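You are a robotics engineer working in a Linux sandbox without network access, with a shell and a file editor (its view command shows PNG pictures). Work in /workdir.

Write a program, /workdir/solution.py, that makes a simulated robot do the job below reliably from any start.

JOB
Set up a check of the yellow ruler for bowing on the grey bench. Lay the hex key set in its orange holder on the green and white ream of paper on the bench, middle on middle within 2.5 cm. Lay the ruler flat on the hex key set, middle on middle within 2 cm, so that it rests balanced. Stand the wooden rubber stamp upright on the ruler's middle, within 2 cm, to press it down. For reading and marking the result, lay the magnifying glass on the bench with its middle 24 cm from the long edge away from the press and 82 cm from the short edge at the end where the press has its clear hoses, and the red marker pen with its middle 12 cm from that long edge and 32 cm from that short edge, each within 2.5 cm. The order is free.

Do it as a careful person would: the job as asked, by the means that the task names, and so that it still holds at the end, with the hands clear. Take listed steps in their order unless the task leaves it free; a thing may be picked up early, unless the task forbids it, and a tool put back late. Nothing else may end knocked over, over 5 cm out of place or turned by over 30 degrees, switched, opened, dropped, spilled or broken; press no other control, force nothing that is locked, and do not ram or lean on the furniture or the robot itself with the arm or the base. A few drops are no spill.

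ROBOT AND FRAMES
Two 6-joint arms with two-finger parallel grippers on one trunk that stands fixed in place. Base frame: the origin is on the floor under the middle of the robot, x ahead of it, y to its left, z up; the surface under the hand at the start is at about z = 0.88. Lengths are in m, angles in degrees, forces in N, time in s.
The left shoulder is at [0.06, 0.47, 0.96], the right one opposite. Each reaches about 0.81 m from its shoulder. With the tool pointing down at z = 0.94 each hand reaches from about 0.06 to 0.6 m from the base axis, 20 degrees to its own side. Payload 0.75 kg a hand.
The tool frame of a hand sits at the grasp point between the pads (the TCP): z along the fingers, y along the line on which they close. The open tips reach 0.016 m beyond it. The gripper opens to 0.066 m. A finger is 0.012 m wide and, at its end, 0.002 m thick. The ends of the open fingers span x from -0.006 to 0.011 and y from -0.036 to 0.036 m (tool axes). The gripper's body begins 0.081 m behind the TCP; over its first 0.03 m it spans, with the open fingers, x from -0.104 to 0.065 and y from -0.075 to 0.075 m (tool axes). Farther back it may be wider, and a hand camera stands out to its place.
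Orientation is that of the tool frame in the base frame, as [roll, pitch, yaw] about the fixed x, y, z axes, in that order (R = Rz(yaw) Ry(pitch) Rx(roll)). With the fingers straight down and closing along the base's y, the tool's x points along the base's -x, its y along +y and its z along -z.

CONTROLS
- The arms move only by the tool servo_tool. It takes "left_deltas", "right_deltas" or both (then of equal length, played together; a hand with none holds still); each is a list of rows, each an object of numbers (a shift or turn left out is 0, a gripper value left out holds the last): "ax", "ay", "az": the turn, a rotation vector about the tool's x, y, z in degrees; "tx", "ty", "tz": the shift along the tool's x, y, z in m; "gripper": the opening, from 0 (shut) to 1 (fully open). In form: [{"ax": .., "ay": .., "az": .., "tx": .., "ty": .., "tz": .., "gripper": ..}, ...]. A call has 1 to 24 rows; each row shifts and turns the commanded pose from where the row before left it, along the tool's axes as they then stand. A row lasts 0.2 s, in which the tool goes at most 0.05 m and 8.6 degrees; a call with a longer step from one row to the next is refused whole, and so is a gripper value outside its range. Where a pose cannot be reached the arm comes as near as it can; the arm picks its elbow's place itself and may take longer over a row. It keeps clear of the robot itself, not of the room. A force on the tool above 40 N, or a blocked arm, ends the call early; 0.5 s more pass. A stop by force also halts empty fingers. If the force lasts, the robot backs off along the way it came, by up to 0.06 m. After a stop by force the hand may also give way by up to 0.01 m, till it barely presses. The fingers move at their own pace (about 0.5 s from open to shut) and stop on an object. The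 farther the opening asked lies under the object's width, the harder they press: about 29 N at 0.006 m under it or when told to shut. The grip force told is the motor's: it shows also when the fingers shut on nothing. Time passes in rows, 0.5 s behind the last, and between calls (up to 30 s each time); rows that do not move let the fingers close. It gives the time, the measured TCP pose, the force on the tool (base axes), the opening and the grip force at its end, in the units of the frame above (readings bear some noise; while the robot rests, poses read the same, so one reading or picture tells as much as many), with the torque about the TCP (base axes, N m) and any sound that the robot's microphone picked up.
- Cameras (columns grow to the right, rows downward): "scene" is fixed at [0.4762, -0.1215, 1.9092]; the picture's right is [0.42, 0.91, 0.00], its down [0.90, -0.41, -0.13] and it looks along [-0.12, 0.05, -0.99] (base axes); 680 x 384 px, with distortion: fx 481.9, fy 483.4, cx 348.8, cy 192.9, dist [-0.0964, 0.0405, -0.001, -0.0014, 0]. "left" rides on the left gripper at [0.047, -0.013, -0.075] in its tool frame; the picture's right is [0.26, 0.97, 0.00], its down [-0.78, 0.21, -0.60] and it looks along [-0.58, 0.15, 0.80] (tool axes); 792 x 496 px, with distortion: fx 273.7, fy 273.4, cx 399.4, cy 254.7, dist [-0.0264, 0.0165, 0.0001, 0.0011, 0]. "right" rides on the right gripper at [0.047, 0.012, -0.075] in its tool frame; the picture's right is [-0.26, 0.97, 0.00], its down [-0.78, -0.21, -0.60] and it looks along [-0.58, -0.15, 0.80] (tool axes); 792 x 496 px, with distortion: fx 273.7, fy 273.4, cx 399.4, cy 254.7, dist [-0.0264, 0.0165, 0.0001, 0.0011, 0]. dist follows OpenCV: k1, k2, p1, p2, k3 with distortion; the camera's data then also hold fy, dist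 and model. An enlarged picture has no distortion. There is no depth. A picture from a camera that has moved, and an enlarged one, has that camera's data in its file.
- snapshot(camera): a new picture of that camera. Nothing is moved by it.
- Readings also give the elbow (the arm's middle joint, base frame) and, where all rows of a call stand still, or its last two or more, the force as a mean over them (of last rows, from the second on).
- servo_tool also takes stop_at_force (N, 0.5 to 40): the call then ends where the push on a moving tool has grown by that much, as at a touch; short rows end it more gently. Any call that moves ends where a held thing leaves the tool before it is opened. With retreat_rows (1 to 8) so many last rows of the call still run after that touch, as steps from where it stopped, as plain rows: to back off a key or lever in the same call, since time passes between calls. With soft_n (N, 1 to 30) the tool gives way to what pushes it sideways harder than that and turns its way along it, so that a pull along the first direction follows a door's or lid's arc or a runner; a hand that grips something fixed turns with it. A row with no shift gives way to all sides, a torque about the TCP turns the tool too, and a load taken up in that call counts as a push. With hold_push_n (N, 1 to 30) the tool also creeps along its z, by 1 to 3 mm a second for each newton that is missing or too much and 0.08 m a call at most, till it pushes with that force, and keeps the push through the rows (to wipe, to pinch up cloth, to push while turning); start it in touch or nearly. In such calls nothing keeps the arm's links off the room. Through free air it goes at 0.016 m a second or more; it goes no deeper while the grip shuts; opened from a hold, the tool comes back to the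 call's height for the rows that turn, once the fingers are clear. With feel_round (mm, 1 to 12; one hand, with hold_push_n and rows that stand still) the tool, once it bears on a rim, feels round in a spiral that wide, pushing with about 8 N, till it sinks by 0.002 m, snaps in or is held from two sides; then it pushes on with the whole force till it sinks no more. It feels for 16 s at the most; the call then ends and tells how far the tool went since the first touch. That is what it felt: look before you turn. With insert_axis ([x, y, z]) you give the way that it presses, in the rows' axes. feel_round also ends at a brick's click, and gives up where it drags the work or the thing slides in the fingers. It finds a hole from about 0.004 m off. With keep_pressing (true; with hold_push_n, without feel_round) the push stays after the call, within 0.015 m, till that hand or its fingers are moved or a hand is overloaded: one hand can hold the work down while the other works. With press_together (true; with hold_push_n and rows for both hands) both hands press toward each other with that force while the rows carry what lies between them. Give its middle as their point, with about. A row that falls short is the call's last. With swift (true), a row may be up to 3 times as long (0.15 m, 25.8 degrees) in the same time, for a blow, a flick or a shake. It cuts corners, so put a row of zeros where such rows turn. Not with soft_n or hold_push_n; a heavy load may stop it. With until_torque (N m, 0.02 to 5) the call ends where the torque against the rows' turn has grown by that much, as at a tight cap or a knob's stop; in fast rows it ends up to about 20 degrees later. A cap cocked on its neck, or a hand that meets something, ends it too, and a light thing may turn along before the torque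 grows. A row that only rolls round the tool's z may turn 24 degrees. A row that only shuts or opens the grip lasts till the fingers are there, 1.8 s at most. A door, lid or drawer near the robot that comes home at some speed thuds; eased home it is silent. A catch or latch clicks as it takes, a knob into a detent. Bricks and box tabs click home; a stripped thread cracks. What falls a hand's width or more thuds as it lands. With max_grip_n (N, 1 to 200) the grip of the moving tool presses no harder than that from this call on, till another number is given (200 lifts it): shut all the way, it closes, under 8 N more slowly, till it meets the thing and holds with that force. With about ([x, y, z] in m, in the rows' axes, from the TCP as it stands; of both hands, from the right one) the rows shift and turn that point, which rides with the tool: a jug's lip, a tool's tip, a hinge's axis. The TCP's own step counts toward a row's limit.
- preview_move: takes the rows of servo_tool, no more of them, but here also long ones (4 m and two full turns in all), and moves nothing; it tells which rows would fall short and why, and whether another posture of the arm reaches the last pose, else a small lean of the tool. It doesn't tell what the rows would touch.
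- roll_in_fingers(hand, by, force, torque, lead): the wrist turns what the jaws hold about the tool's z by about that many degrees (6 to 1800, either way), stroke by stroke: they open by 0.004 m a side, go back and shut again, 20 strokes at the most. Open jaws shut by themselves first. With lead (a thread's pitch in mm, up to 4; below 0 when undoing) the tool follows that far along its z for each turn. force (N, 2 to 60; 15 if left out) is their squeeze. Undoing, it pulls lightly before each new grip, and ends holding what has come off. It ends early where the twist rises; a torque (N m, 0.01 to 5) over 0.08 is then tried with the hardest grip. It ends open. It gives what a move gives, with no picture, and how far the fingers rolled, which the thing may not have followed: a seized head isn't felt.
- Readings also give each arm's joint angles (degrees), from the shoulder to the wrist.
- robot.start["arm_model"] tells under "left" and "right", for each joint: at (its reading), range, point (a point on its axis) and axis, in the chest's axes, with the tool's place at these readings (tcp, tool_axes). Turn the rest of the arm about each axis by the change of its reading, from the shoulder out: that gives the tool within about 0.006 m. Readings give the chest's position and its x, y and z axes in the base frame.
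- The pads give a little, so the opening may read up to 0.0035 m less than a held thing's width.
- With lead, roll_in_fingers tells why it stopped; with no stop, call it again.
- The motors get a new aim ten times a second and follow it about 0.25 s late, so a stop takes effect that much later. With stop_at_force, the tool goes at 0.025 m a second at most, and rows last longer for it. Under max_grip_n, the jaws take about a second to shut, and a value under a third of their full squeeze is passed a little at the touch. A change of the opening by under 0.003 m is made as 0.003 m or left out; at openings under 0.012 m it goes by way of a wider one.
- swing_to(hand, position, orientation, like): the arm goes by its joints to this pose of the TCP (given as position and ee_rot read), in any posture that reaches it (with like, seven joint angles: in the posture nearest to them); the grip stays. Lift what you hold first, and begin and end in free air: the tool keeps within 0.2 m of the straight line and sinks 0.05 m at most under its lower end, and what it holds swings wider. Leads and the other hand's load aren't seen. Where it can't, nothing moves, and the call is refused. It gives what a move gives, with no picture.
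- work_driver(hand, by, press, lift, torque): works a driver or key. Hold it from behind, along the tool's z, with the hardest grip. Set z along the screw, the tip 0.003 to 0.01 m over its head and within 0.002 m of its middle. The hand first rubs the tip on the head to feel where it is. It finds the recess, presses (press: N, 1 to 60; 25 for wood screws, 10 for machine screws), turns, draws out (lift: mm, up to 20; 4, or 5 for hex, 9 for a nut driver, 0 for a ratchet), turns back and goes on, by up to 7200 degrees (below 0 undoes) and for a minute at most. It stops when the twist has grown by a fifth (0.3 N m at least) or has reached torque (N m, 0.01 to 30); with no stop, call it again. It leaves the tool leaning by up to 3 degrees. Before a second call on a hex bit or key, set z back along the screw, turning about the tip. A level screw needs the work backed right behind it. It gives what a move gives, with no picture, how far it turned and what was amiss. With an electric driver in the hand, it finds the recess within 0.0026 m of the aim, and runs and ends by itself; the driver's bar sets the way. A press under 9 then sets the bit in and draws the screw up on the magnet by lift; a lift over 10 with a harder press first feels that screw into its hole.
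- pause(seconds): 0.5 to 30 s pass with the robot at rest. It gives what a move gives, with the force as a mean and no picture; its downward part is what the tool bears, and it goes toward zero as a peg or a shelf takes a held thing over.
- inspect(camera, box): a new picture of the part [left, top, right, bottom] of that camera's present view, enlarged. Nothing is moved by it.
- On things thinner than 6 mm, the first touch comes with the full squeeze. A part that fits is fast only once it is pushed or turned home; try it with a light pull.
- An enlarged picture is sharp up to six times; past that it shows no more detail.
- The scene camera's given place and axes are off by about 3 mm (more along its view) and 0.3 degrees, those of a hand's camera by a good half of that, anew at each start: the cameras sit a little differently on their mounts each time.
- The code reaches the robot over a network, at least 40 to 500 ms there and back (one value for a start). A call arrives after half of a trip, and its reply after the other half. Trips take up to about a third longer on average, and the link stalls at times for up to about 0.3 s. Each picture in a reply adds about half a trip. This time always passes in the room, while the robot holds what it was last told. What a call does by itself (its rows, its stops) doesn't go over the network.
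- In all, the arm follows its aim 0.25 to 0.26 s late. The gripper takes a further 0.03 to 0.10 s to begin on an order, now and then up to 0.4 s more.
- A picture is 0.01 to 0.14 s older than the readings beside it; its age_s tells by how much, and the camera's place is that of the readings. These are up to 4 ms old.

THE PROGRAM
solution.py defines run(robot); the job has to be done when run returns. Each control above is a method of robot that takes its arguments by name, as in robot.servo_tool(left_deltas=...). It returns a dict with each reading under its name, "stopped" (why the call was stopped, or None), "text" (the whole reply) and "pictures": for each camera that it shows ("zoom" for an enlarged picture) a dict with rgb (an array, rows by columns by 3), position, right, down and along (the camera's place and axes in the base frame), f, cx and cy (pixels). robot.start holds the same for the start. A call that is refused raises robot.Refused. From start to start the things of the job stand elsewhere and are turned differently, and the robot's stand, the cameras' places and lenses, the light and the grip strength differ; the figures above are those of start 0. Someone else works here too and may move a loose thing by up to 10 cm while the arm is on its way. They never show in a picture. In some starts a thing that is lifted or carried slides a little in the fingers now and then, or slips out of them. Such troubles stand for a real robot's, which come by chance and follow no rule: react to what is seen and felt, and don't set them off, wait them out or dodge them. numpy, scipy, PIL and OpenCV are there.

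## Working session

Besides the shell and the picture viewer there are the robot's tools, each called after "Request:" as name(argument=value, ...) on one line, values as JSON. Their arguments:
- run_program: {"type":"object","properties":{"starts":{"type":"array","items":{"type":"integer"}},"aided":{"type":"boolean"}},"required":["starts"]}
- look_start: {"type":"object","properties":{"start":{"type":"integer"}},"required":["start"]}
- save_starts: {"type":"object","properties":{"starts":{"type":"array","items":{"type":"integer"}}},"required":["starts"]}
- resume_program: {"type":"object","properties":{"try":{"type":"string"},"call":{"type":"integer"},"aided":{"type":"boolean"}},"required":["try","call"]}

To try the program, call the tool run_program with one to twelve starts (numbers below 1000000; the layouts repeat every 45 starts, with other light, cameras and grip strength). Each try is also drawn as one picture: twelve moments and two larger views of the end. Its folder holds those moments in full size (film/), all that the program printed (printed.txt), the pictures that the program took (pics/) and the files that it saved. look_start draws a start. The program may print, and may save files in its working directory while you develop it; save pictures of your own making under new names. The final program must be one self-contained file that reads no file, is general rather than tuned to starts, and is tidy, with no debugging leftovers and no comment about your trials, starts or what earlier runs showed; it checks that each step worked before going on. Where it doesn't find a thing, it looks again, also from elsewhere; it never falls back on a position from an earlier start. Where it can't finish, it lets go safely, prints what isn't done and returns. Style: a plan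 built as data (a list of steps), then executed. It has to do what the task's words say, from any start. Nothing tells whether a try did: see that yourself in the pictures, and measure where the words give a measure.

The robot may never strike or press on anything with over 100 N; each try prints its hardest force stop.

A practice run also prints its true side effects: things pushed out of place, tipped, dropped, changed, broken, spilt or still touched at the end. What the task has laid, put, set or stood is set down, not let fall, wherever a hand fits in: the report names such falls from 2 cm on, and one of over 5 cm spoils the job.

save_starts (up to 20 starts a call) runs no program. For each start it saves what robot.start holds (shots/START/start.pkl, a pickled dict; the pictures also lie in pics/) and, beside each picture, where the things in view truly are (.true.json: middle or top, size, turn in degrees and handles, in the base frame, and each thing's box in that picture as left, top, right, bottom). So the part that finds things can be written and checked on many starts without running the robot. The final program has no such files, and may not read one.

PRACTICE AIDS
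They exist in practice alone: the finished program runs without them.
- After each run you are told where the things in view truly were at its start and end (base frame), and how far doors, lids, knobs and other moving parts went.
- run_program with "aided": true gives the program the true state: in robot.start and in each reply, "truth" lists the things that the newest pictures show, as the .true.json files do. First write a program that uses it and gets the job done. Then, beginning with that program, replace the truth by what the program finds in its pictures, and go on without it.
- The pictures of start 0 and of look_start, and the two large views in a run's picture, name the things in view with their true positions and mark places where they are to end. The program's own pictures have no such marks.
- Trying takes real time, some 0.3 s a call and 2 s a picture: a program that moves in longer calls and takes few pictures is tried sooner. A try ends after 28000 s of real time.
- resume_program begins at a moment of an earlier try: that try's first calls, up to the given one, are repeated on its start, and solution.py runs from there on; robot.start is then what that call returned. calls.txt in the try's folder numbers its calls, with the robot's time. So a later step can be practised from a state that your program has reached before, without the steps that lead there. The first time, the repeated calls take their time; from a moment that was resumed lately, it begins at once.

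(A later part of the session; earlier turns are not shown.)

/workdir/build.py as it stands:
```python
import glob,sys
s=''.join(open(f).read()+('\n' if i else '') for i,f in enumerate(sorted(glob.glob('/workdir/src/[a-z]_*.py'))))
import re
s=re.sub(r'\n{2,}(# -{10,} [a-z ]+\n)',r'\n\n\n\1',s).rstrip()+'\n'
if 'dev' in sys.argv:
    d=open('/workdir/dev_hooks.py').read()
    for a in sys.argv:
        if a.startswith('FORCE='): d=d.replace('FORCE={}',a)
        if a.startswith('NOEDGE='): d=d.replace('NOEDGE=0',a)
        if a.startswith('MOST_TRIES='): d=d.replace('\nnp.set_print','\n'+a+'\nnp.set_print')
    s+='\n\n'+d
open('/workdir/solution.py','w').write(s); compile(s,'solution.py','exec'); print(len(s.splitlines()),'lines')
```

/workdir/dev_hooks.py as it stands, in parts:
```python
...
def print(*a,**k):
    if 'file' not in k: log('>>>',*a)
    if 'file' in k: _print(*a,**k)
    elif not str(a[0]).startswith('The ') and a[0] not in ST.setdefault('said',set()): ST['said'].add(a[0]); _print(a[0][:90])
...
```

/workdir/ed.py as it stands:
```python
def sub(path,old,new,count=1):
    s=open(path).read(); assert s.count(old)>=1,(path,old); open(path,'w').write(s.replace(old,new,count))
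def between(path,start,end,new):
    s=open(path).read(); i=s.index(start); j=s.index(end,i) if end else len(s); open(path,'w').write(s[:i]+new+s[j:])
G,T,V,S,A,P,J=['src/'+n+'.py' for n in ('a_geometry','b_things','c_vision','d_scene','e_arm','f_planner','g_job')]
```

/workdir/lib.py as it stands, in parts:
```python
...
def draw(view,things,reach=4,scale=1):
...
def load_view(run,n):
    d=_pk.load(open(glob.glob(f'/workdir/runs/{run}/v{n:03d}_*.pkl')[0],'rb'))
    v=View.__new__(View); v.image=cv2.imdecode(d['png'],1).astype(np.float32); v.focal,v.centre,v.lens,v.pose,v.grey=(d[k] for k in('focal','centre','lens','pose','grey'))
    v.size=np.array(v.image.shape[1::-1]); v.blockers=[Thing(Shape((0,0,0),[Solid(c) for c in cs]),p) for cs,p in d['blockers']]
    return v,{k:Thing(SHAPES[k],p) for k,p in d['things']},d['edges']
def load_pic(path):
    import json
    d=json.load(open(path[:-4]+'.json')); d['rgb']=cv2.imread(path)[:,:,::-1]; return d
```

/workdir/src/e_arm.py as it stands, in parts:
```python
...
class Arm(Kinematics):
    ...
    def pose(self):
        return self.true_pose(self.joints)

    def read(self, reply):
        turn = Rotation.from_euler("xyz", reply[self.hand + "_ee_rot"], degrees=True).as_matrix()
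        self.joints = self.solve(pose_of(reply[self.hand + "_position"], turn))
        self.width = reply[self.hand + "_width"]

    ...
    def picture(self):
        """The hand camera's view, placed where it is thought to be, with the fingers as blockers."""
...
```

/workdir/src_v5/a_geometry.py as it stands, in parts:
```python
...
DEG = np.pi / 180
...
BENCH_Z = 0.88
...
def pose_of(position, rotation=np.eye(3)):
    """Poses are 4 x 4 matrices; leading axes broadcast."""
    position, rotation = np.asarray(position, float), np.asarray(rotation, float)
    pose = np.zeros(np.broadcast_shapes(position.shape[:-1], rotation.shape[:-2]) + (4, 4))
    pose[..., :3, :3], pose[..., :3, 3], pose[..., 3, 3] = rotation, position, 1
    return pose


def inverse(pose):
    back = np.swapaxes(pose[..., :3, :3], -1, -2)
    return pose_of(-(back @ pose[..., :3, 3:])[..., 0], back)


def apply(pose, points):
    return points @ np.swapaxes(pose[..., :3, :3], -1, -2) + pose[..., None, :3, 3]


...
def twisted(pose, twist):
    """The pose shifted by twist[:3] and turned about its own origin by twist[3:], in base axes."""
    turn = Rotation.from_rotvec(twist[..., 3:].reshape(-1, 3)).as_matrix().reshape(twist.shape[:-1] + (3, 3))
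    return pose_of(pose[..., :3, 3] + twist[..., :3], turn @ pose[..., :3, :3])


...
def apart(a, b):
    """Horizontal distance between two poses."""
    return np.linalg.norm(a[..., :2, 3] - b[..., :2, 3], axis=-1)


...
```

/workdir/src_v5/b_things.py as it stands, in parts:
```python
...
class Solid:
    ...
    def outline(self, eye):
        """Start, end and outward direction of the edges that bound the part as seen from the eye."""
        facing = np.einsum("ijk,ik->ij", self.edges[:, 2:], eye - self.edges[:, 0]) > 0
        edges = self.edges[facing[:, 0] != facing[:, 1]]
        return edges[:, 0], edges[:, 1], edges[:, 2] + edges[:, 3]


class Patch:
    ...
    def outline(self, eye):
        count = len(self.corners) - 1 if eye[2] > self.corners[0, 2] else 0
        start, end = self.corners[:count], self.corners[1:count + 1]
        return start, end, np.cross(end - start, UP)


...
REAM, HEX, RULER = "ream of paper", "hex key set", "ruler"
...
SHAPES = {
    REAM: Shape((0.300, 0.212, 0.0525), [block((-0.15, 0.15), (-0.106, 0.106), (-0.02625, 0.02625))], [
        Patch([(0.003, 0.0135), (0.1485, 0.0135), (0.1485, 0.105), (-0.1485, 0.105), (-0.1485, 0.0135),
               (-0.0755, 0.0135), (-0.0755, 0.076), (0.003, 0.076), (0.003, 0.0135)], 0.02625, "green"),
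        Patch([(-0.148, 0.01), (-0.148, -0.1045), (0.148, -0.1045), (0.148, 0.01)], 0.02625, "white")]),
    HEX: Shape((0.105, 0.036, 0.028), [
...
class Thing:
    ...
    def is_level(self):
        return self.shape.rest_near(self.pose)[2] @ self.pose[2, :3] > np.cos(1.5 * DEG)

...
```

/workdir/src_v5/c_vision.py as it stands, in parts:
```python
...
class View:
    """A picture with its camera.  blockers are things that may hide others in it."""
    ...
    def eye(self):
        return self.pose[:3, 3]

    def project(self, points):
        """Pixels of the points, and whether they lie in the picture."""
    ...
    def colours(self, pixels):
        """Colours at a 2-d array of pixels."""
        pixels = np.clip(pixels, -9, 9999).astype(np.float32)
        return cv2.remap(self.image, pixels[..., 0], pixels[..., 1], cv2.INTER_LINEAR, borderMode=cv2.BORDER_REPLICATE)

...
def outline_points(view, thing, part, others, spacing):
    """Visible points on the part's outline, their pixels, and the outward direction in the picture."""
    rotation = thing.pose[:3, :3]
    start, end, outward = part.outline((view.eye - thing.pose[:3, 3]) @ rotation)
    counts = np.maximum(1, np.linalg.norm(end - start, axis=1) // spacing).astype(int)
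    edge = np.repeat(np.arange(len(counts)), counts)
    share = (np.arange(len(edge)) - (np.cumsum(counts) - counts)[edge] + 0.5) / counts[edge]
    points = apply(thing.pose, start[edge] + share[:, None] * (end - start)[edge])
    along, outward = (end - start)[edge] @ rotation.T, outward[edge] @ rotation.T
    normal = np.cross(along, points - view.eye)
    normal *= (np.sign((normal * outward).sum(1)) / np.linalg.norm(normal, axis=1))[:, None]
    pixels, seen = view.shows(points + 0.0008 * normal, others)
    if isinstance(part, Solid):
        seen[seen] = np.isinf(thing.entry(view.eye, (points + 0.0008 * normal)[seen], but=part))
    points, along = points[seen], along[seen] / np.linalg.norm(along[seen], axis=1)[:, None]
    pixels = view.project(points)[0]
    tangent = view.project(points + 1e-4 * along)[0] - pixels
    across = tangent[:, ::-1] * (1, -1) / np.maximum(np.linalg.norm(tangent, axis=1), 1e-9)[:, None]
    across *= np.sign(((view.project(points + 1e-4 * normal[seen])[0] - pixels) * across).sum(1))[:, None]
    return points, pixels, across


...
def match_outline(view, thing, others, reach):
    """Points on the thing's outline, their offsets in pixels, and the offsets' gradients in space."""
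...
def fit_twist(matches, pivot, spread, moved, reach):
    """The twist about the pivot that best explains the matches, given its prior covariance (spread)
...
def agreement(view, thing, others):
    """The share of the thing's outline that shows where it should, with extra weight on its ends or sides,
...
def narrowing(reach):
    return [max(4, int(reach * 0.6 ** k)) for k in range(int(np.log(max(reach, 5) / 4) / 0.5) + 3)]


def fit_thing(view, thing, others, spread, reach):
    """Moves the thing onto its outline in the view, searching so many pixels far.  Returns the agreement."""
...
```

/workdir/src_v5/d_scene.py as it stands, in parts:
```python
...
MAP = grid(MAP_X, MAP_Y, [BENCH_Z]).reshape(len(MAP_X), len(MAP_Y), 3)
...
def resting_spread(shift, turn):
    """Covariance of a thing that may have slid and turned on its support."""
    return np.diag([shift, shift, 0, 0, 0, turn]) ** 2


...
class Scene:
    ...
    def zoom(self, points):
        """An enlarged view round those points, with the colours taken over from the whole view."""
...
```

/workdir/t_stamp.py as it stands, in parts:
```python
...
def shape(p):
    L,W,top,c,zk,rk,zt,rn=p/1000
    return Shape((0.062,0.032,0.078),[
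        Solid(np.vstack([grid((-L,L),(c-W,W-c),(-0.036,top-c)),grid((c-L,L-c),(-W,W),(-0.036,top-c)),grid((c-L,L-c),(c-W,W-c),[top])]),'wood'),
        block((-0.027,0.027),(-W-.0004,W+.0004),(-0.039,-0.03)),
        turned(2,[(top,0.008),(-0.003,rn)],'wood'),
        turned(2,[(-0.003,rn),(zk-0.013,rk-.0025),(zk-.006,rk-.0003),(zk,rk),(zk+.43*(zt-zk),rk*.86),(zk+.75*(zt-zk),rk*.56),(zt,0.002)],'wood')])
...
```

View /workdir/pics/m.jpg

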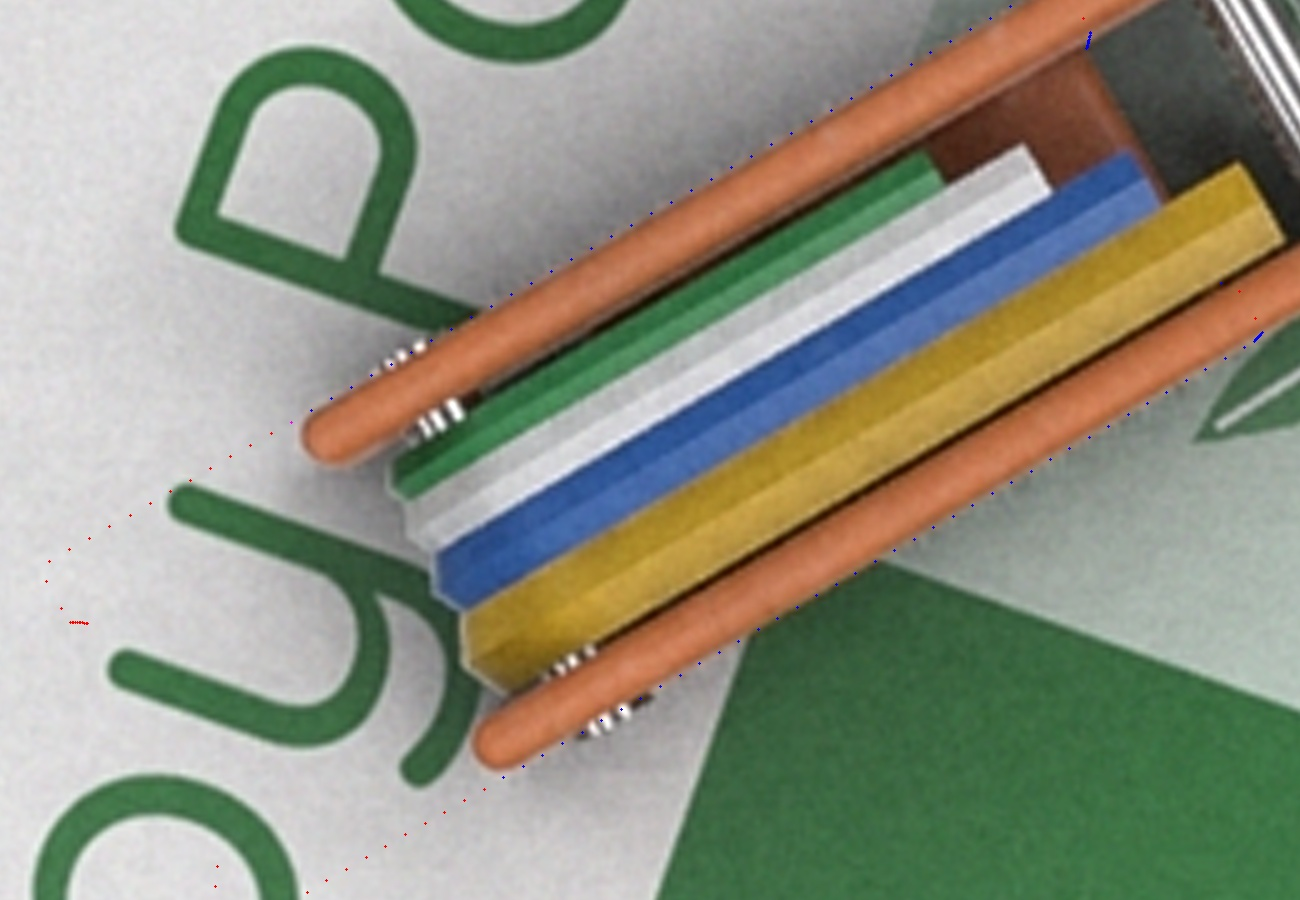

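```bash
cd /workdir && cat > mk_zooms.py <<'E'
# cache: per survey and thing, the zoom picture that shows it, with the run's own estimate
from lib import *
import pickle,os,re
out=[]
for d in sorted(glob.glob('runs/0*_start*')):
    if int(d[5:8])<20: continue
    run=d[5:]; sc=sorted(glob.glob(d+'/pics/*scene.png')); sums=None; seen=[]
    for b in sorted(glob.glob(d+'/b*.pkl')):
        vn=int(b[-7:-4]); B=pickle.load(open(b,'rb'))
        try: v,T,edges=load_view(run,vn)
        except Exception: continue
        if edges is None or B['load'] or v.size[0]>700: continue
        new=[k for k,t in T.items() if k!=REAM and not any(k==k2 and apart(t.pose,p)<.003 and n==len([o for o in T.values() if apart(o.pose,t.pose)<.08]) for k2,p,n in seen)]
        if not seen: new.append(REAM)
        if not new: continue
        if sums is None: sums={int(cv2.imread(f).astype(int).sum()):int(f.split('/')[-1].split('_')[0]) for f in sc}
        pn=sums.get(B['sum'])
        if pn is None: continue
        nxt=min([p for p in sums.values() if p>pn]+[pn+25]); Z=[f for f in sorted(glob.glob(d+'/pics/*zoom.png')) if pn<int(f.split('/')[-1].split('_')[0])<nxt]
        full=View(load_pic(f'{d}/pics/{pn:03d}_scene.png')); full.grey=v.grey; ZV=[(f,View(load_pic(f))) for f in Z]
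        for k in new:
            if k not in T: continue
            t=T[k]; seen.append((k,t.pose,len([o for o in T.values() if apart(o.pose,t.pose)<.08])))
            c=[(np.linalg.norm(z.project(t.pose[:3,3])[0]-z.size/2)/z.focal[0],f,z) for f,z in ZV if z.project(apply(t.pose,t.shape.corners))[1].all()]
            if not c: continue
            _,f,z=min(c,key=lambda x:x[0]); (near,a),(far,b2)=z.project(MAP[::2,::2]),full.project(MAP[::2,::2])
            out.append(dict(run=run,vn=vn,name=k,file=f,grey=full.grey*np.median((z.colours(near)+1)[a&b2]/(full.colours(far)+1)[a&b2],0),things={n:o.pose for n,o in T.items()}))
    print(run,len(out),flush=True)
pickle.dump(out,open('zooms.pkl','wb'))
E
time python3 mk_zooms.py | tail -2
cat > t_zoom.py <<'E'
from lib import *
import pickle,sys
name=[k for k in SHAPES if k.startswith(sys.argv[1])][0]; step=int(sys.argv[2]) if len(sys.argv)>2 else 1
TRUE={('028_start181',13):(514,34),('028_start181',29):(494,51)}
R=[]
for c in [c for c in pickle.load(open('zooms.pkl','rb')) if c['name']==name][::step]:
    T={k:Thing(SHAPES[k],p) for k,p in c['things'].items()}; ref=T.pop(name)
    if not ref.is_level() or ref.pose[2,2]<.9: continue
    if c['run']=='028_start181' and name==HEX and c['vn']>1: ref.pose[:2,3]=np.array(TRUE.get((c['run'],c['vn']),(514,34)))/1e3
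    v=View(load_pic(c['file'])); v.grey=c['grey']; reach=int((0.025 if name == RULER else 0.012)*v.focal[0]/(v.eye[2]-BENCH_Z)); res=[]
    for s in (0,.008,-.008,.024,-.024):
        t=Thing(ref.shape,ref.pose@pose_of((s,.002,0))); sh=fit_thing(v,t,list(T.values()),resting_spread(.02,.3),reach); res.append((apart(t.pose,ref.pose)*1e3,sh))
    res=np.array(res); good=res[:,0]<3.5; e=apply(inverse(ref.pose),v.eye[None])[0]
    r=(res[0,0],res[0,1],good[:3].sum(),res[good,1].max(initial=0)-res[~good,1].max(initial=0)); R.append(r)
    if r[0]>2.5 or r[3]<.12 or r[2]<2: print(c['run'],c['vn'],'angle %.0f'%(np.arctan2(np.hypot(*e[:2]),e[2])/DEG),res[:,0].round(),res[:,1].round(2))
R=np.array(R); print(name,len(R),'err mean %.2f'%R[:,0].mean(),'share pct',np.percentile(R[:,1],[0,5,25,50]),'converged %.2f'%(R[:,2].mean()/3),'margin pct',np.percentile(R[:,3],[0,5,25,50]))
E
rm -rf src_v6; cp -r src src_v6; time python3 t_zoom.py hex
```

```text
028_start184 989
028_start185 1004
022_start110 19 angle 2 [ 0. 15. 14. 26. 28.] [1.   0.5  0.49 0.56 0.61]
022_start110 41 angle 2 [ 0. 17. 14. 26. 28.] [1.   0.51 0.45 0.51 0.48]
022_start110 52 angle 2 [ 0. 18. 13. 26. 25.] [0.99 0.49 0.47 0.49 0.51]
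025_start123 13 angle 5 [ 0. 13. 13. 25. 25.] [1.   0.6  0.53 0.4  0.36]
025_start123 53 angle 5 [ 0. 13. 13. 25. 26.] [1.   0.59 0.5  0.39 0.36]
025_start123 70 angle 5 [ 0. 13. 13. 25. 25.] [0.99 0.58 0.48 0.34 0.41]
028_start164 30 angle 1 [ 0. 15. 24. 28. 38.] [1.   0.37 0.3  0.44 0.26]
028_start164 61 angle 1 [ 0. 14. 24. 29. 28.] [1.   0.42 0.24 0.45 0.44]
028_start164 72 angle 1 [ 0. 14. 25. 29. 31.] [1.   0.51 0.41 0.45 0.44]
028_start181 13 angle 2 [ 1. 15. 15. 25. 26.] [0.96 0.56 0.51 0.63 0.54]
028_start181 18 angle 2 [ 2. 15. 18. 25. 27.] [0.61 0.54 0.46 0.65 0.54]
028_start181 29 angle 2 [ 2.  5.  7. 22. 24.] [0.61 0.58 0.5  0.53 0.53]
028_start181 40 angle 2 [ 6.  9.  1. 23. 22.] [0.45 0.46 0.44 0.42 0.69]
028_start181 87 angle 2 [ 2. 13.  6. 24. 22.] [0.59 0.48 0.56 0.25 0.59]
028_start181 98 angle 2 [ 1. 10.  8. 24. 24.] [0.87 0.47 0.59 0.25 0.55]
028_start181 109 angle 2 [ 2.  6.  7. 24. 23.] [0.58 0.46 0.57 0.24 0.52]
hex key set 271 err mean 0.11 share pct [0.449 0.764 0.868 0.926] converged 0.89 margin pct [-0.254  0.294  0.414  0.504]
real	1m35.555s
user	1m13.081s
sys	0m5.738s

real	0m33.994s
user	0m32.913s
sys	0m0.162s
```

```bash
cd /workdir && python3 - <<'E'
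exec(open('ed.py').read())
sub(V,'''    """Visible points on the part's outline, their pixels, and the outward direction in the picture."""''','''    """Visible points on the part's outline, their pixels, and the outward direction in the picture.
    An edge that is seen end-on gets fewer points."""''')
sub(V,'''    start, end, outward = part.outline((view.eye - thing.pose[:3, 3]) @ rotation)
    counts = np.maximum(1, np.linalg.norm(end - start, axis=1) // spacing).astype(int)
''','''    eye = (view.eye - thing.pose[:3, 3]) @ rotation
    start, end, outward = part.outline(eye)
    apparent = np.linalg.norm(np.cross(end - start, start - eye), axis=1) / np.linalg.norm((start + end) / 2 - eye, axis=1)
    counts = np.maximum(1, np.minimum(np.linalg.norm(end - start, axis=1), 1.5 * apparent) // spacing).astype(int)
''')
E
time python3 t_zoom.py hex
```

```text
022_start110 41 angle 2 [ 0. 17. 13. 26. 19.] [1.   0.37 0.4  0.31 0.36]
022_start110 52 angle 2 [ 0. 13. 12. 26. 26.] [1.   0.37 0.37 0.28 0.3 ]
028_start181 40 angle 2 [ 7.  9. 17. 17. 17.] [0.38 0.36 1.   0.34 1.  ]
hex key set 271 err mean 0.41 share pct [0.376 0.8   0.896 0.94 ] converged 0.97 margin pct [-1.     0.428  0.505  0.552]
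real	0m34.325s
user	0m33.496s
sys	0m0.210s
```

```bash
cd /workdir && python3 - <<'E'
exec(open('ed.py').read())
sub(V,'''    counts = np.maximum(1, np.minimum(np.linalg.norm(end - start, axis=1), 1.5 * apparent) // spacing).astype(int)
''','''    lengths = np.minimum(np.linalg.norm(end - start, axis=1), 1.5 * apparent)
    counts = np.maximum(lengths // spacing, lengths > 0.002).astype(int)
''')
E
sed -i "s/('028_start181',29):(494,51)}/('028_start181',29):(494,51),('028_start181',40):(527,23)}/" t_zoom.py
(python3 t_zoom.py hex; python3 t_zoom.py rub; python3 t_zoom.py mar 2;python3 t_zoom.py mag 2; python3 t_zoom.py rul 2; python3 t_zoom.py rea 3) > /tmp/new.txt & (export SRC=src_v6; python3 t_zoom.py rub; python3 t_zoom.py mar 2;python3 t_zoom.py mag 2; python3 t_zoom.py rul 2; python3 t_zoom.py rea 3) > /tmp/old.txt; wait; echo NEW; cat /tmp/new.txt; echo OLD; cat /tmp/old.txt
```

```text
NEW
022_start110 41 angle 2 [ 0. 17. 11. 26. 19.] [1.   0.36 0.4  0.31 0.35]
022_start110 52 angle 2 [ 0. 16. 13. 26. 24.] [1.   0.33 0.33 0.27 0.24]
hex key set 271 err mean 0.39 share pct [0.645 0.802 0.897 0.941] converged 0.97 margin pct [0.314 0.429 0.507 0.554]
rubber stamp 143 err mean 0.06 share pct [0.666 0.78  0.892 0.984] converged 1.00 margin pct [0.503 0.626 0.732 0.848]
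marker pen 74 err mean 0.04 share pct [0.901 0.916 0.957 0.976] converged 1.00 margin pct [0.536 0.549 0.598 0.638]
022_start111 1 angle 20 [0. 0. 0. 4. 0.] [0.7 0.7 0.7 0.7 0.7]
026_start138 13 angle 36 [0. 4. 0. 4. 8.] [0.91 0.86 0.91 0.87 0.25]
027_start154 1 angle 23 [0. 0. 5. 0. 5.] [0.82 0.82 0.77 0.82 0.77]
magnifying glass 76 err mean 0.11 share pct [0.701 0.804 0.927 0.982] converged 0.98 margin pct [0.003 0.136 0.303 0.628]
ruler 110 err mean 0.13 share pct [0.586 0.706 0.935 0.977] converged 1.00 margin pct [0.273 0.459 0.603 0.972]
ream of paper 22 err mean 0.00 share pct [0.971 0.986 1.    1.   ] converged 1.00 margin pct [0.609 0.636 0.675 0.684]
OLD
rubber stamp 143 err mean 0.02 share pct [0.629 0.802 0.9   0.984] converged 1.00 margin pct [0.465 0.627 0.727 0.825]
marker pen 74 err mean 0.01 share pct [0.895 0.913 0.943 0.965] converged 1.00 margin pct [0.533 0.562 0.604 0.644]
022_start111 1 angle 20 [0. 0. 0. 4. 3.] [0.75 0.75 0.75 0.63 0.53]
magnifying glass 76 err mean 0.01 share pct [0.745 0.811 0.893 0.948] converged 1.00 margin pct [0.119 0.243 0.32  0.48 ]
ruler 110 err mean 0.04 share pct [0.582 0.706 0.938 0.971] converged 1.00 margin pct [0.237 0.336 0.537 0.959]
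ream of paper 22 err mean 0.00 share pct [0.971 0.986 1.    1.   ] converged 1.00 margin pct [0.609 0.636 0.675 0.684]
```

```bash
cd /workdir && cat > t_z1.py <<'E'
from lib import *
import pickle,sys
run,vn,name,s=sys.argv[1:5]; name=[k for k in SHAPES if k.startswith(name)][0]
c=[c for c in pickle.load(open('zooms.pkl','rb')) if c['name']==name and c['run']==run and c['vn']==int(vn)][0]
T={k:Thing(SHAPES[k],p) for k,p in c['things'].items()}; ref=T.pop(name); o=list(T.values())
v=View(load_pic(c['file'])); v.grey=c['grey']; reach=int(0.012*v.focal[0]/(v.eye[2]-BENCH_Z))
t=Thing(ref.shape,ref.pose@pose_of((float(s),.002,0))); moved=np.zeros(6); ims=[]
for w in narrowing(reach):
    m=match_outline(v,t,o,w); p,off,g=m; l=apply(inverse(t.pose),p)*1e3; f=(g@t.pose[:3,0]/np.linalg.norm(g,axis=1))
    if len(ims)<2: ims.append(draw(v,[t],w,2))
    print(w,(inverse(ref.pose)@t.pose)[:2,3]*1e3,[(tuple(a.round().astype(int).tolist()),round(float(b),1),round(float(c_),1)) for a,b,c_ in zip(l,off,f) if abs(c_)>.5 and np.isfinite(b)][:14])
    tw,_=fit_twist(m,t.pose[:3,3],resting_spread(.02,.3),moved,w); t.pose,moved=twisted(t.pose,tw),moved+tw
ims.append(draw(v,[t],8,2)); cv2.imwrite('pics/m.jpg',cv2.resize(np.hstack([ims[0],ims[-1]]),None,fx=.6,fy=.6,interpolation=cv2.INTER_AREA))
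E
python3 t_z1.py 022_start110 41 hex 0.008; python3 t_z1.py 027_start154 1 mag -0.008
```

```text
25 [8. 2.] [((52, 14, 14), -17.4, 1.0), ((-52, 17, 14), -3.0, -1.0), ((-52, 14, 14), 19.8, -1.0), ((52, -17, 14), -17.5, 1.0), ((52, -14, 14), -21.9, 1.0), ((-52, -12, 0), -8.0, -0.6), ((-52, -14, 14), -15.3, -1.0), ((-52, -17, 14), 19.1, -1.0)]
15 [9.489 0.164] [((-52, -13, 0), -2.6, -0.6)]
9 [11.065  0.173] [((-52, -13, 0), -2.6, -0.6)]
5 [12.559  0.173] [((-52, -13, 0), -2.8, -0.7)]
4 [14.125  0.176] [((-52, -13, 0), -2.4, -0.7)]
4 [15.465  0.172] [((-52, -13, 0), -2.2, -0.7)]
18 [-8.  2.] [((-76, -35, 5), -5.2, -0.6), ((-79, -33, 5), -5.6, -0.6), ((-81, -30, 5), -1.0, -0.6), ((-95, 0, 0), -3.1, -1.0), ((-94, -9, 5), -3.6, -1.0), ((-94, -5, 5), -2.0, -1.0), ((-95, -2, 5), -3.1, -1.0), ((-94, 9, -5), -5.7, -1.0), ((-94, 5, -5), -4.0, -1.0), ((-95, 2, -5), -4.3, -1.0), ((-31, 35, -5), 2.8, 0.6), ((-28, 33, -5), 4.2, 0.6), ((-26, 30, -5), 4.8, 0.6), ((-19, 22, -5), 7.9, 0.8)]
10 [-3.866  0.128] [((-76, -35, 5), -2.7, -0.6), ((-79, -33, 5), -4.7, -0.6), ((-81, -30, 5), -3.2, -0.6), ((-95, 0, 0), 3.2, -1.0), ((-94, -9, 5), 1.6, -1.0), ((-94, -5, 5), 2.7, -1.0), ((-95, -2, 5), 2.9, -1.0), ((-94, 9, -5), 1.3, -1.0), ((-94, 5, -5), 1.5, -1.0), ((-95, 2, -5), 2.0, -1.0), ((-31, 35, -5), 2.7, 0.6), ((-28, 33, -5), 3.3, 0.6), ((-26, 30, -5), 3.4, 0.6), ((-19, 22, -5), 4.8, 0.8)]
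6 [-4.049  0.119] [((-76, -35, 5), -2.9, -0.6), ((-79, -33, 5), -4.8, -0.6), ((-81, -30, 5), -3.5, -0.6), ((-95, 0, 0), 3.0, -1.0), ((-94, -9, 5), 1.2, -1.0), ((-94, -5, 5), 2.4, -1.0), ((-95, -2, 5), 2.6, -1.0), ((-94, 9, -5), 1.1, -1.0), ((-94, 5, -5), 2.7, -1.0), ((-95, 2, -5), 1.8, -1.0), ((-31, 35, -5), 2.8, 0.6), ((-28, 33, -5), 3.5, 0.6), ((-26, 30, -5), 3.7, 0.6), ((-19, 22, -5), 5.0, 0.8)]
4 [-4.484  0.074] [((-76, -35, 5), -3.5, -0.6), ((-81, -30, 5), -4.4, -0.6), ((-95, 0, 0), 2.3, -1.0), ((-94, -9, 5), 0.7, -1.0), ((-94, -5, 5), 1.7, -1.0), ((-95, -2, 5), 1.9, -1.0), ((-94, 9, -5), 0.6, -1.0), ((-94, 5, -5), 0.5, -1.0), ((-95, 2, -5), 1.0, -1.0), ((-31, 35, -5), 3.2, 0.6), ((-28, 33, -5), 3.9, 0.6), ((-26, 30, -5), 4.2, 0.6), ((-13, -9, 5), 1.4, 1.0), ((-14, -12, 5), 1.7, 0.9)]
4 [-4.75   0.082] [((-76, -35, 5), -3.8, -0.6), ((-81, -30, 5), 0.3, -0.6), ((-95, 0, 0), 2.0, -1.0), ((-94, -9, 5), 0.2, -1.0), ((-94, -5, 5), 1.3, -1.0), ((-95, -2, 5), 1.6, -1.0), ((-94, 9, -5), 0.2, -1.0), ((-94, 5, -5), 0.5, -1.0), ((-95, 2, -5), 0.7, -1.0), ((-31, 35, -5), 3.5, 0.6), ((-28, 33, -5), 4.0, 0.6), ((-26, 30, -5), 4.5, 0.6), ((-13, -9, 5), 1.8, 1.0), ((-14, -12, 5), 2.0, 0.9)]
4 [-4.86   0.114] [((-76, -35, 5), -3.9, -0.6), ((-79, -33, 5), -4.4, -0.6), ((-81, -30, 5), 0.3, -0.6), ((-95, 0, 0), 1.8, -1.0), ((-94, -9, 5), 0.1, -1.0), ((-94, -5, 5), 1.2, -1.0), ((-95, -2, 5), 1.2, -1.0), ((-94, 9, -5), -0.0, -1.0), ((-94, 5, -5), 1.6, -1.0), ((-95, 2, -5), 0.5, -1.0), ((-31, 35, -5), 3.4, 0.6), ((-28, 33, -5), 4.0, 0.6), ((-26, 30, -5), 4.5, 0.6), ((-13, -9, 5), 1.9, 1.0)]
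```

View /workdir/pics/m.jpg

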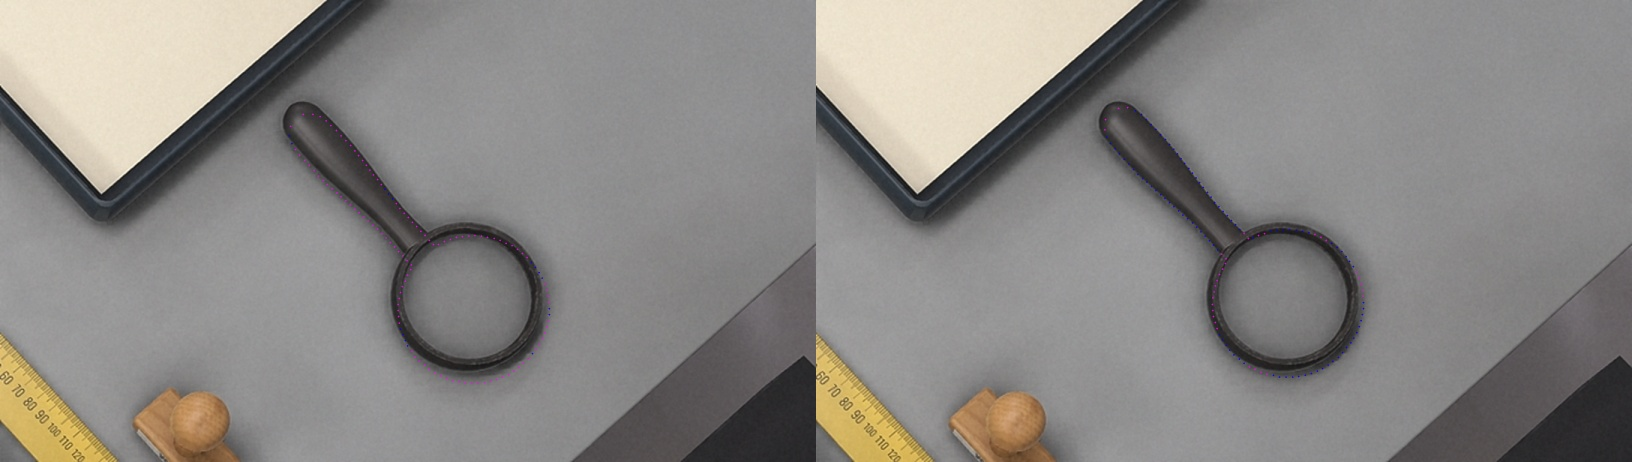

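```bash
cd /workdir && python3 - <<'E'
exec(open('ed.py').read())
between(V,'''    apparent = np.linalg.norm(np.cross''','''    edge = np.repeat''','''    lengths, distances = np.linalg.norm(end - start, axis=1), np.linalg.norm((start - eye, end - eye), axis=2).min(0)
    aslant = np.linalg.norm(np.cross(end - start, start - eye), axis=1) / (lengths * distances)
    counts = np.maximum(1, lengths * np.minimum(1.5 * aslant, 1) // spacing).astype(int) * (aslant > 0.15)
''')
sub(V,"An edge that is seen end-on gets fewer points.","An edge gets the fewer points the more it is seen end-on.")
E
sed -n '/^def outline_points/,/^    share/p' src/c_vision.py
(python3 t_zoom.py hex; python3 t_zoom.py rub) > /tmp/a.txt & (python3 t_zoom.py mar 2;python3 t_zoom.py mag 2; python3 t_zoom.py rul 2; python3 t_zoom.py rea 3) > /tmp/b.txt; wait; cat /tmp/a.txt /tmp/b.txt
```

```text
def outline_points(view, thing, part, others, spacing):
    """Visible points on the part's outline, their pixels, and the outward direction in the picture.
    An edge gets the fewer points the more it is seen end-on."""
    rotation = thing.pose[:3, :3]
    eye = (view.eye - thing.pose[:3, 3]) @ rotation
    start, end, outward = part.outline(eye)
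    lengths, distances = np.linalg.norm(end - start, axis=1), np.linalg.norm((start - eye, end - eye), axis=2).min(0)
    aslant = np.linalg.norm(np.cross(end - start, start - eye), axis=1) / (lengths * distances)
    counts = np.maximum(1, lengths * np.minimum(1.5 * aslant, 1) // spacing).astype(int) * (aslant > 0.15)
    edge = np.repeat(np.arange(len(counts)), counts)
    share = (np.arange(len(edge)) - (np.cumsum(counts) - counts)[edge] + 0.5) / counts[edge]
021_start108 70 angle 11 [ 3.  3.  3. 24. 18.] [0.82 0.81 0.82 0.24 0.3 ]
022_start110 41 angle 2 [ 0.  8.  8. 24. 24.] [1.   0.39 0.39 0.29 0.29]
022_start110 52 angle 2 [ 0.  8.  8. 24. 24.] [1.   0.37 0.37 0.26 0.25]
hex key set 271 err mean 0.44 share pct [0.645 0.803 0.903 0.941] converged 0.99 margin pct [0.314 0.437 0.509 0.562]
rubber stamp 143 err mean 0.06 share pct [0.634 0.78  0.89  0.984] converged 1.00 margin pct [0.489 0.619 0.732 0.848]
marker pen 74 err mean 0.02 share pct [0.895 0.913 0.943 0.968] converged 1.00 margin pct [0.533 0.564 0.603 0.639]
022_start111 1 angle 20 [0. 0. 0. 4. 3.] [0.75 0.74 0.73 0.63 0.54]
magnifying glass 76 err mean 0.02 share pct [0.743 0.81  0.891 0.949] converged 0.99 margin pct [0.117 0.2   0.348 0.506]
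ruler 110 err mean 0.07 share pct [0.582 0.706 0.936 0.97 ] converged 1.00 margin pct [0.237 0.338 0.556 0.963]
ream of paper 22 err mean 0.00 share pct [0.971 0.986 1.    1.   ] converged 1.00 margin pct [0.609 0.636 0.675 0.684]
```

```bash
cd /workdir && cat > t_agree.py <<'E'
from lib import *
import collections
R=collections.defaultdict(list)
for f in sorted(glob.glob('runs/02[78]*/v*_*.pkl'))[::3]:
    run=f.split('/')[1]; n=int(f.split('/')[2][1:4]); kind=f[:-4].split('_')[-1]
    if run=='028_start181' or kind=='scene': continue
    v,T,_=load_view(run,n)
    for k,t in T.items():
        a=agreement(v,t,[o for o in T.values() if o is not t]); R[kind,k[:3]].append(np.nan if a is None else a)
for k in sorted(R): a=np.array(R[k]); print(k,np.isfinite(a).sum(),np.nanpercentile(a,[2,10,25,50]).round(2))
E
python3 t_agree.py > /tmp/a.txt & SRC=src_v6 python3 t_agree.py > /tmp/b.txt; wait; paste /tmp/a.txt /tmp/b.txt; sed -n '/\[11 t3\] MOVE/,/\[48 t54\] MOVE/p;/\[156 t185\] MOVE/,/\[186 t220\] MOVE/p' runs/028_start164/dev.txt | cut -c1-190
```

```text
('check', 'hex') 104 [0.35 0.47 0.56 0.74]	('check', 'hex') 105 [0.29 0.4  0.51 0.68]
('check', 'mag') 111 [0.77 0.97 1.   1.  ]	('check', 'mag') 112 [0.75 0.96 0.99 1.  ]
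('check', 'mar') 94 [0.61 0.83 0.89 0.93]	('check', 'mar') 94 [0.63 0.83 0.89 0.93]
('check', 'rea') 120 [0.92 0.95 0.96 0.98]	('check', 'rea') 120 [0.92 0.95 0.96 0.98]
('check', 'rub') 97 [0.63 0.72 0.95 0.98]	('check', 'rub') 99 [0.6  0.7  0.94 0.98]
('check', 'rul') 109 [0.4  0.68 0.9  0.97]	('check', 'rul') 109 [0.4  0.68 0.91 0.97]
('hand', 'hex') 80 [0.59 0.87 0.94 0.98]	('hand', 'hex') 80 [0.59 0.88 0.94 0.98]
('hand', 'mag') 67 [0.48 0.66 0.86 0.93]	('hand', 'mag') 67 [0.5  0.65 0.86 0.93]
('hand', 'mar') 72 [0.24 0.77 0.87 0.9 ]	('hand', 'mar') 72 [0.23 0.77 0.87 0.9 ]
('hand', 'rea') 103 [0.24 0.79 0.92 0.97]	('hand', 'rea') 103 [0.24 0.8  0.92 0.97]
('hand', 'rub') 45 [0.5  0.81 0.93 0.96]	('hand', 'rub') 45 [0.5  0.82 0.93 0.96]
('hand', 'rul') 57 [0.31 0.55 0.82 0.97]	('hand', 'rul') 57 [0.31 0.54 0.82 0.97]
('load', 'hex') 17 [0.63 0.78 0.89 0.94]	('load', 'hex') 17 [0.65 0.79 0.89 0.93]
('load', 'mag') 17 [0.8  0.81 0.86 0.91]	('load', 'mag') 17 [0.8  0.82 0.86 0.91]
('load', 'mar') 12 [0.77 0.78 0.79 0.81]	('load', 'mar') 12 [0.77 0.78 0.79 0.81]
('load', 'rub') 15 [0.58 0.73 0.74 0.79]	('load', 'rub') 15 [0.57 0.7  0.74 0.79]
('load', 'rul') 11 [0.77 0.91 0.94 0.96]	('load', 'rul') 11 [0.77 0.91 0.94 0.95]
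[11 t3] MOVE ream of paper left cost 0.3 SLIDE lean 30 up 1 roll 0 s -27 to [453.4  45.1 906.2] yaw 172
[11 t3] >>> The left hand slides the ream of paper.
[12 t16]   travelled left off [ 0.  -0.2  0.4  0.1 -0.  -0. ] q [-48.  20.  55.  -4. 114. -24.]
[13 t16]     mount [ 2.1  0.  -0.3]
[13 t16]   look v2 reach 60 share 0.99 moved [ 7.4  1.   9.8 -3.2  6.1  1.2] sd [0.6 0.6 0.4 0.1 0.1 0.1] grey [138. 143. 143.]
[14 t18]     grip 0.0 -> 0.0 f 14.7 moved [ 0.2  0.   0.1 -0.  -0.  -0. ]
[15 t24]   travelled left off [ 0.6  0.1 31.2  0.4 -0.1  0.2] q [-28.  18.  84. -17.  55.  52.]
[16 t24]     check v3 {'rea': 1.0, 'hex': 0.99, 'rul': 1.0, 'rub': 0.98, 'mag': 1.0}
[17 t24]   look v4 reach 46 share 0.99 moved [ 0.3 -3.5  0.1 -0.8  0.3 -0.1] sd [1.1 0.6 1.1 0.2 0.2 0.1] grey [129. 134. 134.]
[17 t24]     shares {'rea': 1.0, 'rul': 0.97} target moved [-0.  -0.   0.1]
[18 t26]   travelled left off [ 0.4  0.2 13.4 -0.2 -0.3  0.3] q [-28.  18.  88. -18.  52.  54.]
[19 t26]     check v5 {'rea': 1.0, 'hex': 0.99, 'rul': 1.0, 'rub': 0.98, 'mag': 1.0}
[20 t26]   look v6 reach 20 share 1.00 moved [ 0.2  0.3 -0.3 -0.1  0.   0. ] sd [0.8 0.8 0.9 0.2 0.2 0.1] grey [133. 139. 139.]
[20 t26]     shares {'rea': 0.97, 'rul': 1.0} target moved [-0.  -0.2 -0. ]
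[21 t28]       line [-0.5 -0.6  0. ] off [-0.4  0.2  0.2  0.1  0.   0.3]
[21 t28]     settled in 1 [-0.4  0.2  0.2  0.1  0.   0.3] trim [0. 0. 0. 0. 0. 0.]
[22 t29]       line [ 0.1 -0.1 -7.4] off [ 0.2 -1.2  1.9 -0.1 -0.3 -0.1]
[23 t30]       line [-0.1  1.1 -9.3] off [ 0.1 -0.4  1.2  0.1 -0.1 -0.2]
[24 t31]       line [-0.   0.3 -8.6] off [ 1.   0.   1.   0.1 -0.1  0. ]
[25 t31]   look v7 reach 20 share 0.97 moved [-0.1 -0.1  0.4 -0.   0.   0. ] sd [0.7 1.1 1.  0.2 0.2 0.2] grey [127. 132. 132.]
[25 t31]     shares {'rea': 1.0} target moved [-0.  -0.  -0.5]
[26 t33]       line [ 0.2 -0.3  0. ] off [-0.2  0.6 -0.3  0.1 -0.2  0.1]
[26 t33]     settled in 1 [-0.2  0.6 -0.3  0.1 -0.2  0.1] trim [0. 0. 0. 0. 0. 0.]
[27 t34]       line [ 0.1 -0.2 -8.7] off [ 1.1 -0.4  1.9 -0.1 -0.  -0.1]
[28 t35]       line [ -1.    0.2 -10.5] off [ 0.1 -0.7  0.7 -0.  -0.1 -0.1]
[29 t36]       line [ 0.   0.5 -9.4] off [ 0.4 -0.4  1.1 -0.  -0.3 -0.1]
[36 t44] STOP/SOUND servo_tool stopped in row 2 (left hand): the force on the tool passed its limit at 40 N (the readings are from after the stop); the commanded pose is now the measured one
[36 t44] >>> Trouble: the left arm stopped in row 2 (left hand): the force on the tool passed its limit at 40 N (the readings are from after the stop); the commanded pose is now the measured
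[38 t53]   travelled left off [-1.3  1.8  0.9  0.  -0.2 -0.4] q [-82. -31. 108.   7. 102.  -9.]
[48 t54] survey v8  rea:0.454,0.060,0.880,171 hex:0.357,0.230,0.880,-1 rul:0.359,-0.200,0.880,-0 rub:0.324,-0.255,0.880,-0 mag:0.367,-0.437,0.880,-1 mar:0.349,0.421,0.880,-1
[48 t54]    miss {'hex': 196, 'mar': 233, 'mag': 154}
[48 t54] MOVE ream of paper left cost 0.4 SLIDE lean 30 up 1 roll 0 s 33 to [453.1  51.7 906.2] yaw 171
[156 t185] MOVE marker pen left cost 1.9 lean 15 up 1 roll 0 s -44 to [336.3 193.2 889.2] yaw -8
[156 t185] >>> The left hand carries the marker pen.
[157 t190]     grip 40.0 -> 39.6 f 0.1 moved [-0.7 -0.4  1.2 -0.2  0.4 -0. ]
[158 t195]   travelled left off [ 0.8 -0.4 64.7  0.1 -0.1 -0.3] q [-16. -30. 133.  11.  61. -14.]
[159 t195]     check v31 {'rea': 1.0, 'rul': 1.0, 'rub': 0.98, 'mag': 1.0, 'mar': 0.94, 'hex': 0.68}
[160 t195]   look v32 reach 27 share 0.93 moved [ 0.6 -1.6  1.5 -0.   0.2  0.2] sd [1.  1.3 2.1 0.4 0.3 0.1] grey [134. 138. 138.]
[160 t195]     shares {'mar': 0.91} target moved [-0.   0.1  0.2]
[161 t198]   travelled left off [ 0.9  0.7 -0.7  0.1 -0.   0.1] q [-16. -25. 143.  12.  46. -15.]
[163 t198]     check v33 {'rea': 1.0, 'rul': 1.0, 'rub': 0.98, 'mag': 0.99, 'mar': 0.87, 'hex': 0.58}
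[164 t198]   look v34 reach 28 share 0.91 moved [-0.4 -1.2  0.6  0.   0.1  0.1] sd [0.8 0.8 1.5 0.4 0.3 0.1] grey [124. 128. 128.]
[164 t198]     shares {'mar': 0.88} target moved [0. 0. 0.]
[165 t200]       line [-0.4  0.4  0. ] off [ 0.3 -0.1 -0.8  0.1 -0.2  0.1]
[165 t200]     settled in 1 [ 0.3 -0.1 -0.8  0.1 -0.2  0.1] trim [0. 0. 0. 0. 0. 0.]
[166 t201]       line [-0.3  0.1 -8. ] off [ 0.4  0.8 -0.5  0.1 -0.2 -0.1]
[167 t201]   look v35 reach 20 share 0.91 moved [-0.  -0.4  0.4  0.   0.1 -0. ] sd [0.7 0.8 1.3 0.4 0.2 0.1] grey [144. 148. 148.]
[167 t201]     shares {'mar': 0.88} target moved [-0.  0.  0.]
[168 t203]       line [-0.3 -0.4  0. ] off [ 0.1 -0.7 -1.  -0.2  0.  -0.2]
[168 t203]     settled in 1 [ 0.1 -0.7 -1.  -0.2  0.  -0.2] trim [0. 0. 0. 0. 0. 0.]
[169 t204]       line [-0.1  0.4 -7.4] off [ 0.1 -0.7 -0.2  0.1 -0.1 -0.1]
[170 t205]       line [-0.2  1.  -7.2] off [-0.  -0.1  0.1 -0.  -0.2 -0.3]
[171 t206]       line [0.  0.1 0. ] off [-0.1  0.3 -1.   0.1  0.4 -0.1]
[171 t206]     settled in 1 [-0.1  0.3 -1.   0.1  0.4 -0.1] trim [0. 0. 0. 0. 0. 0.]
[176 t212] STOP/SOUND servo_tool stopped in row 2 (left hand): the force on the tool passed its limit at 46 N (the readings are from after the stop); the commanded pose is now the measured o
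[176 t212]     touch z [7.1 4.5 4.  3.9 3.6] xy [0.8 0.4]
[176 t212] >>> Trouble: the left arm stopped in row 2 (left hand): the force on the tool passed its limit at 46 N (the readings are from after the stop); the commanded pose is now the measur
[178 t219]   travelled left off [ 0.4  0.5 -1.3  0.  -0.1 -0.4] q [-82. -31. 108.   7. 101.  -8.]
[186 t220] survey v36  rea:0.454,0.047,0.880,172 rul:0.359,-0.200,0.880,-0 rub:0.324,-0.255,0.880,-0 mag:0.367,-0.437,0.880,-1 mar:0.349,0.421,0.880,-1 hex:0.452,0.048,0.932,-47
[186 t220]    miss {'hex': 2, 'mar': 233, 'rul': 264, 'mag': 154}
[186 t220] MOVE marker pen left cost 2.6 lean -15 up 1 roll 0 s 53 to [340.7 194.4 889.2] yaw 172
```

```bash
cd /workdir && python3 build.py dev
```

```text
1936 lines
```

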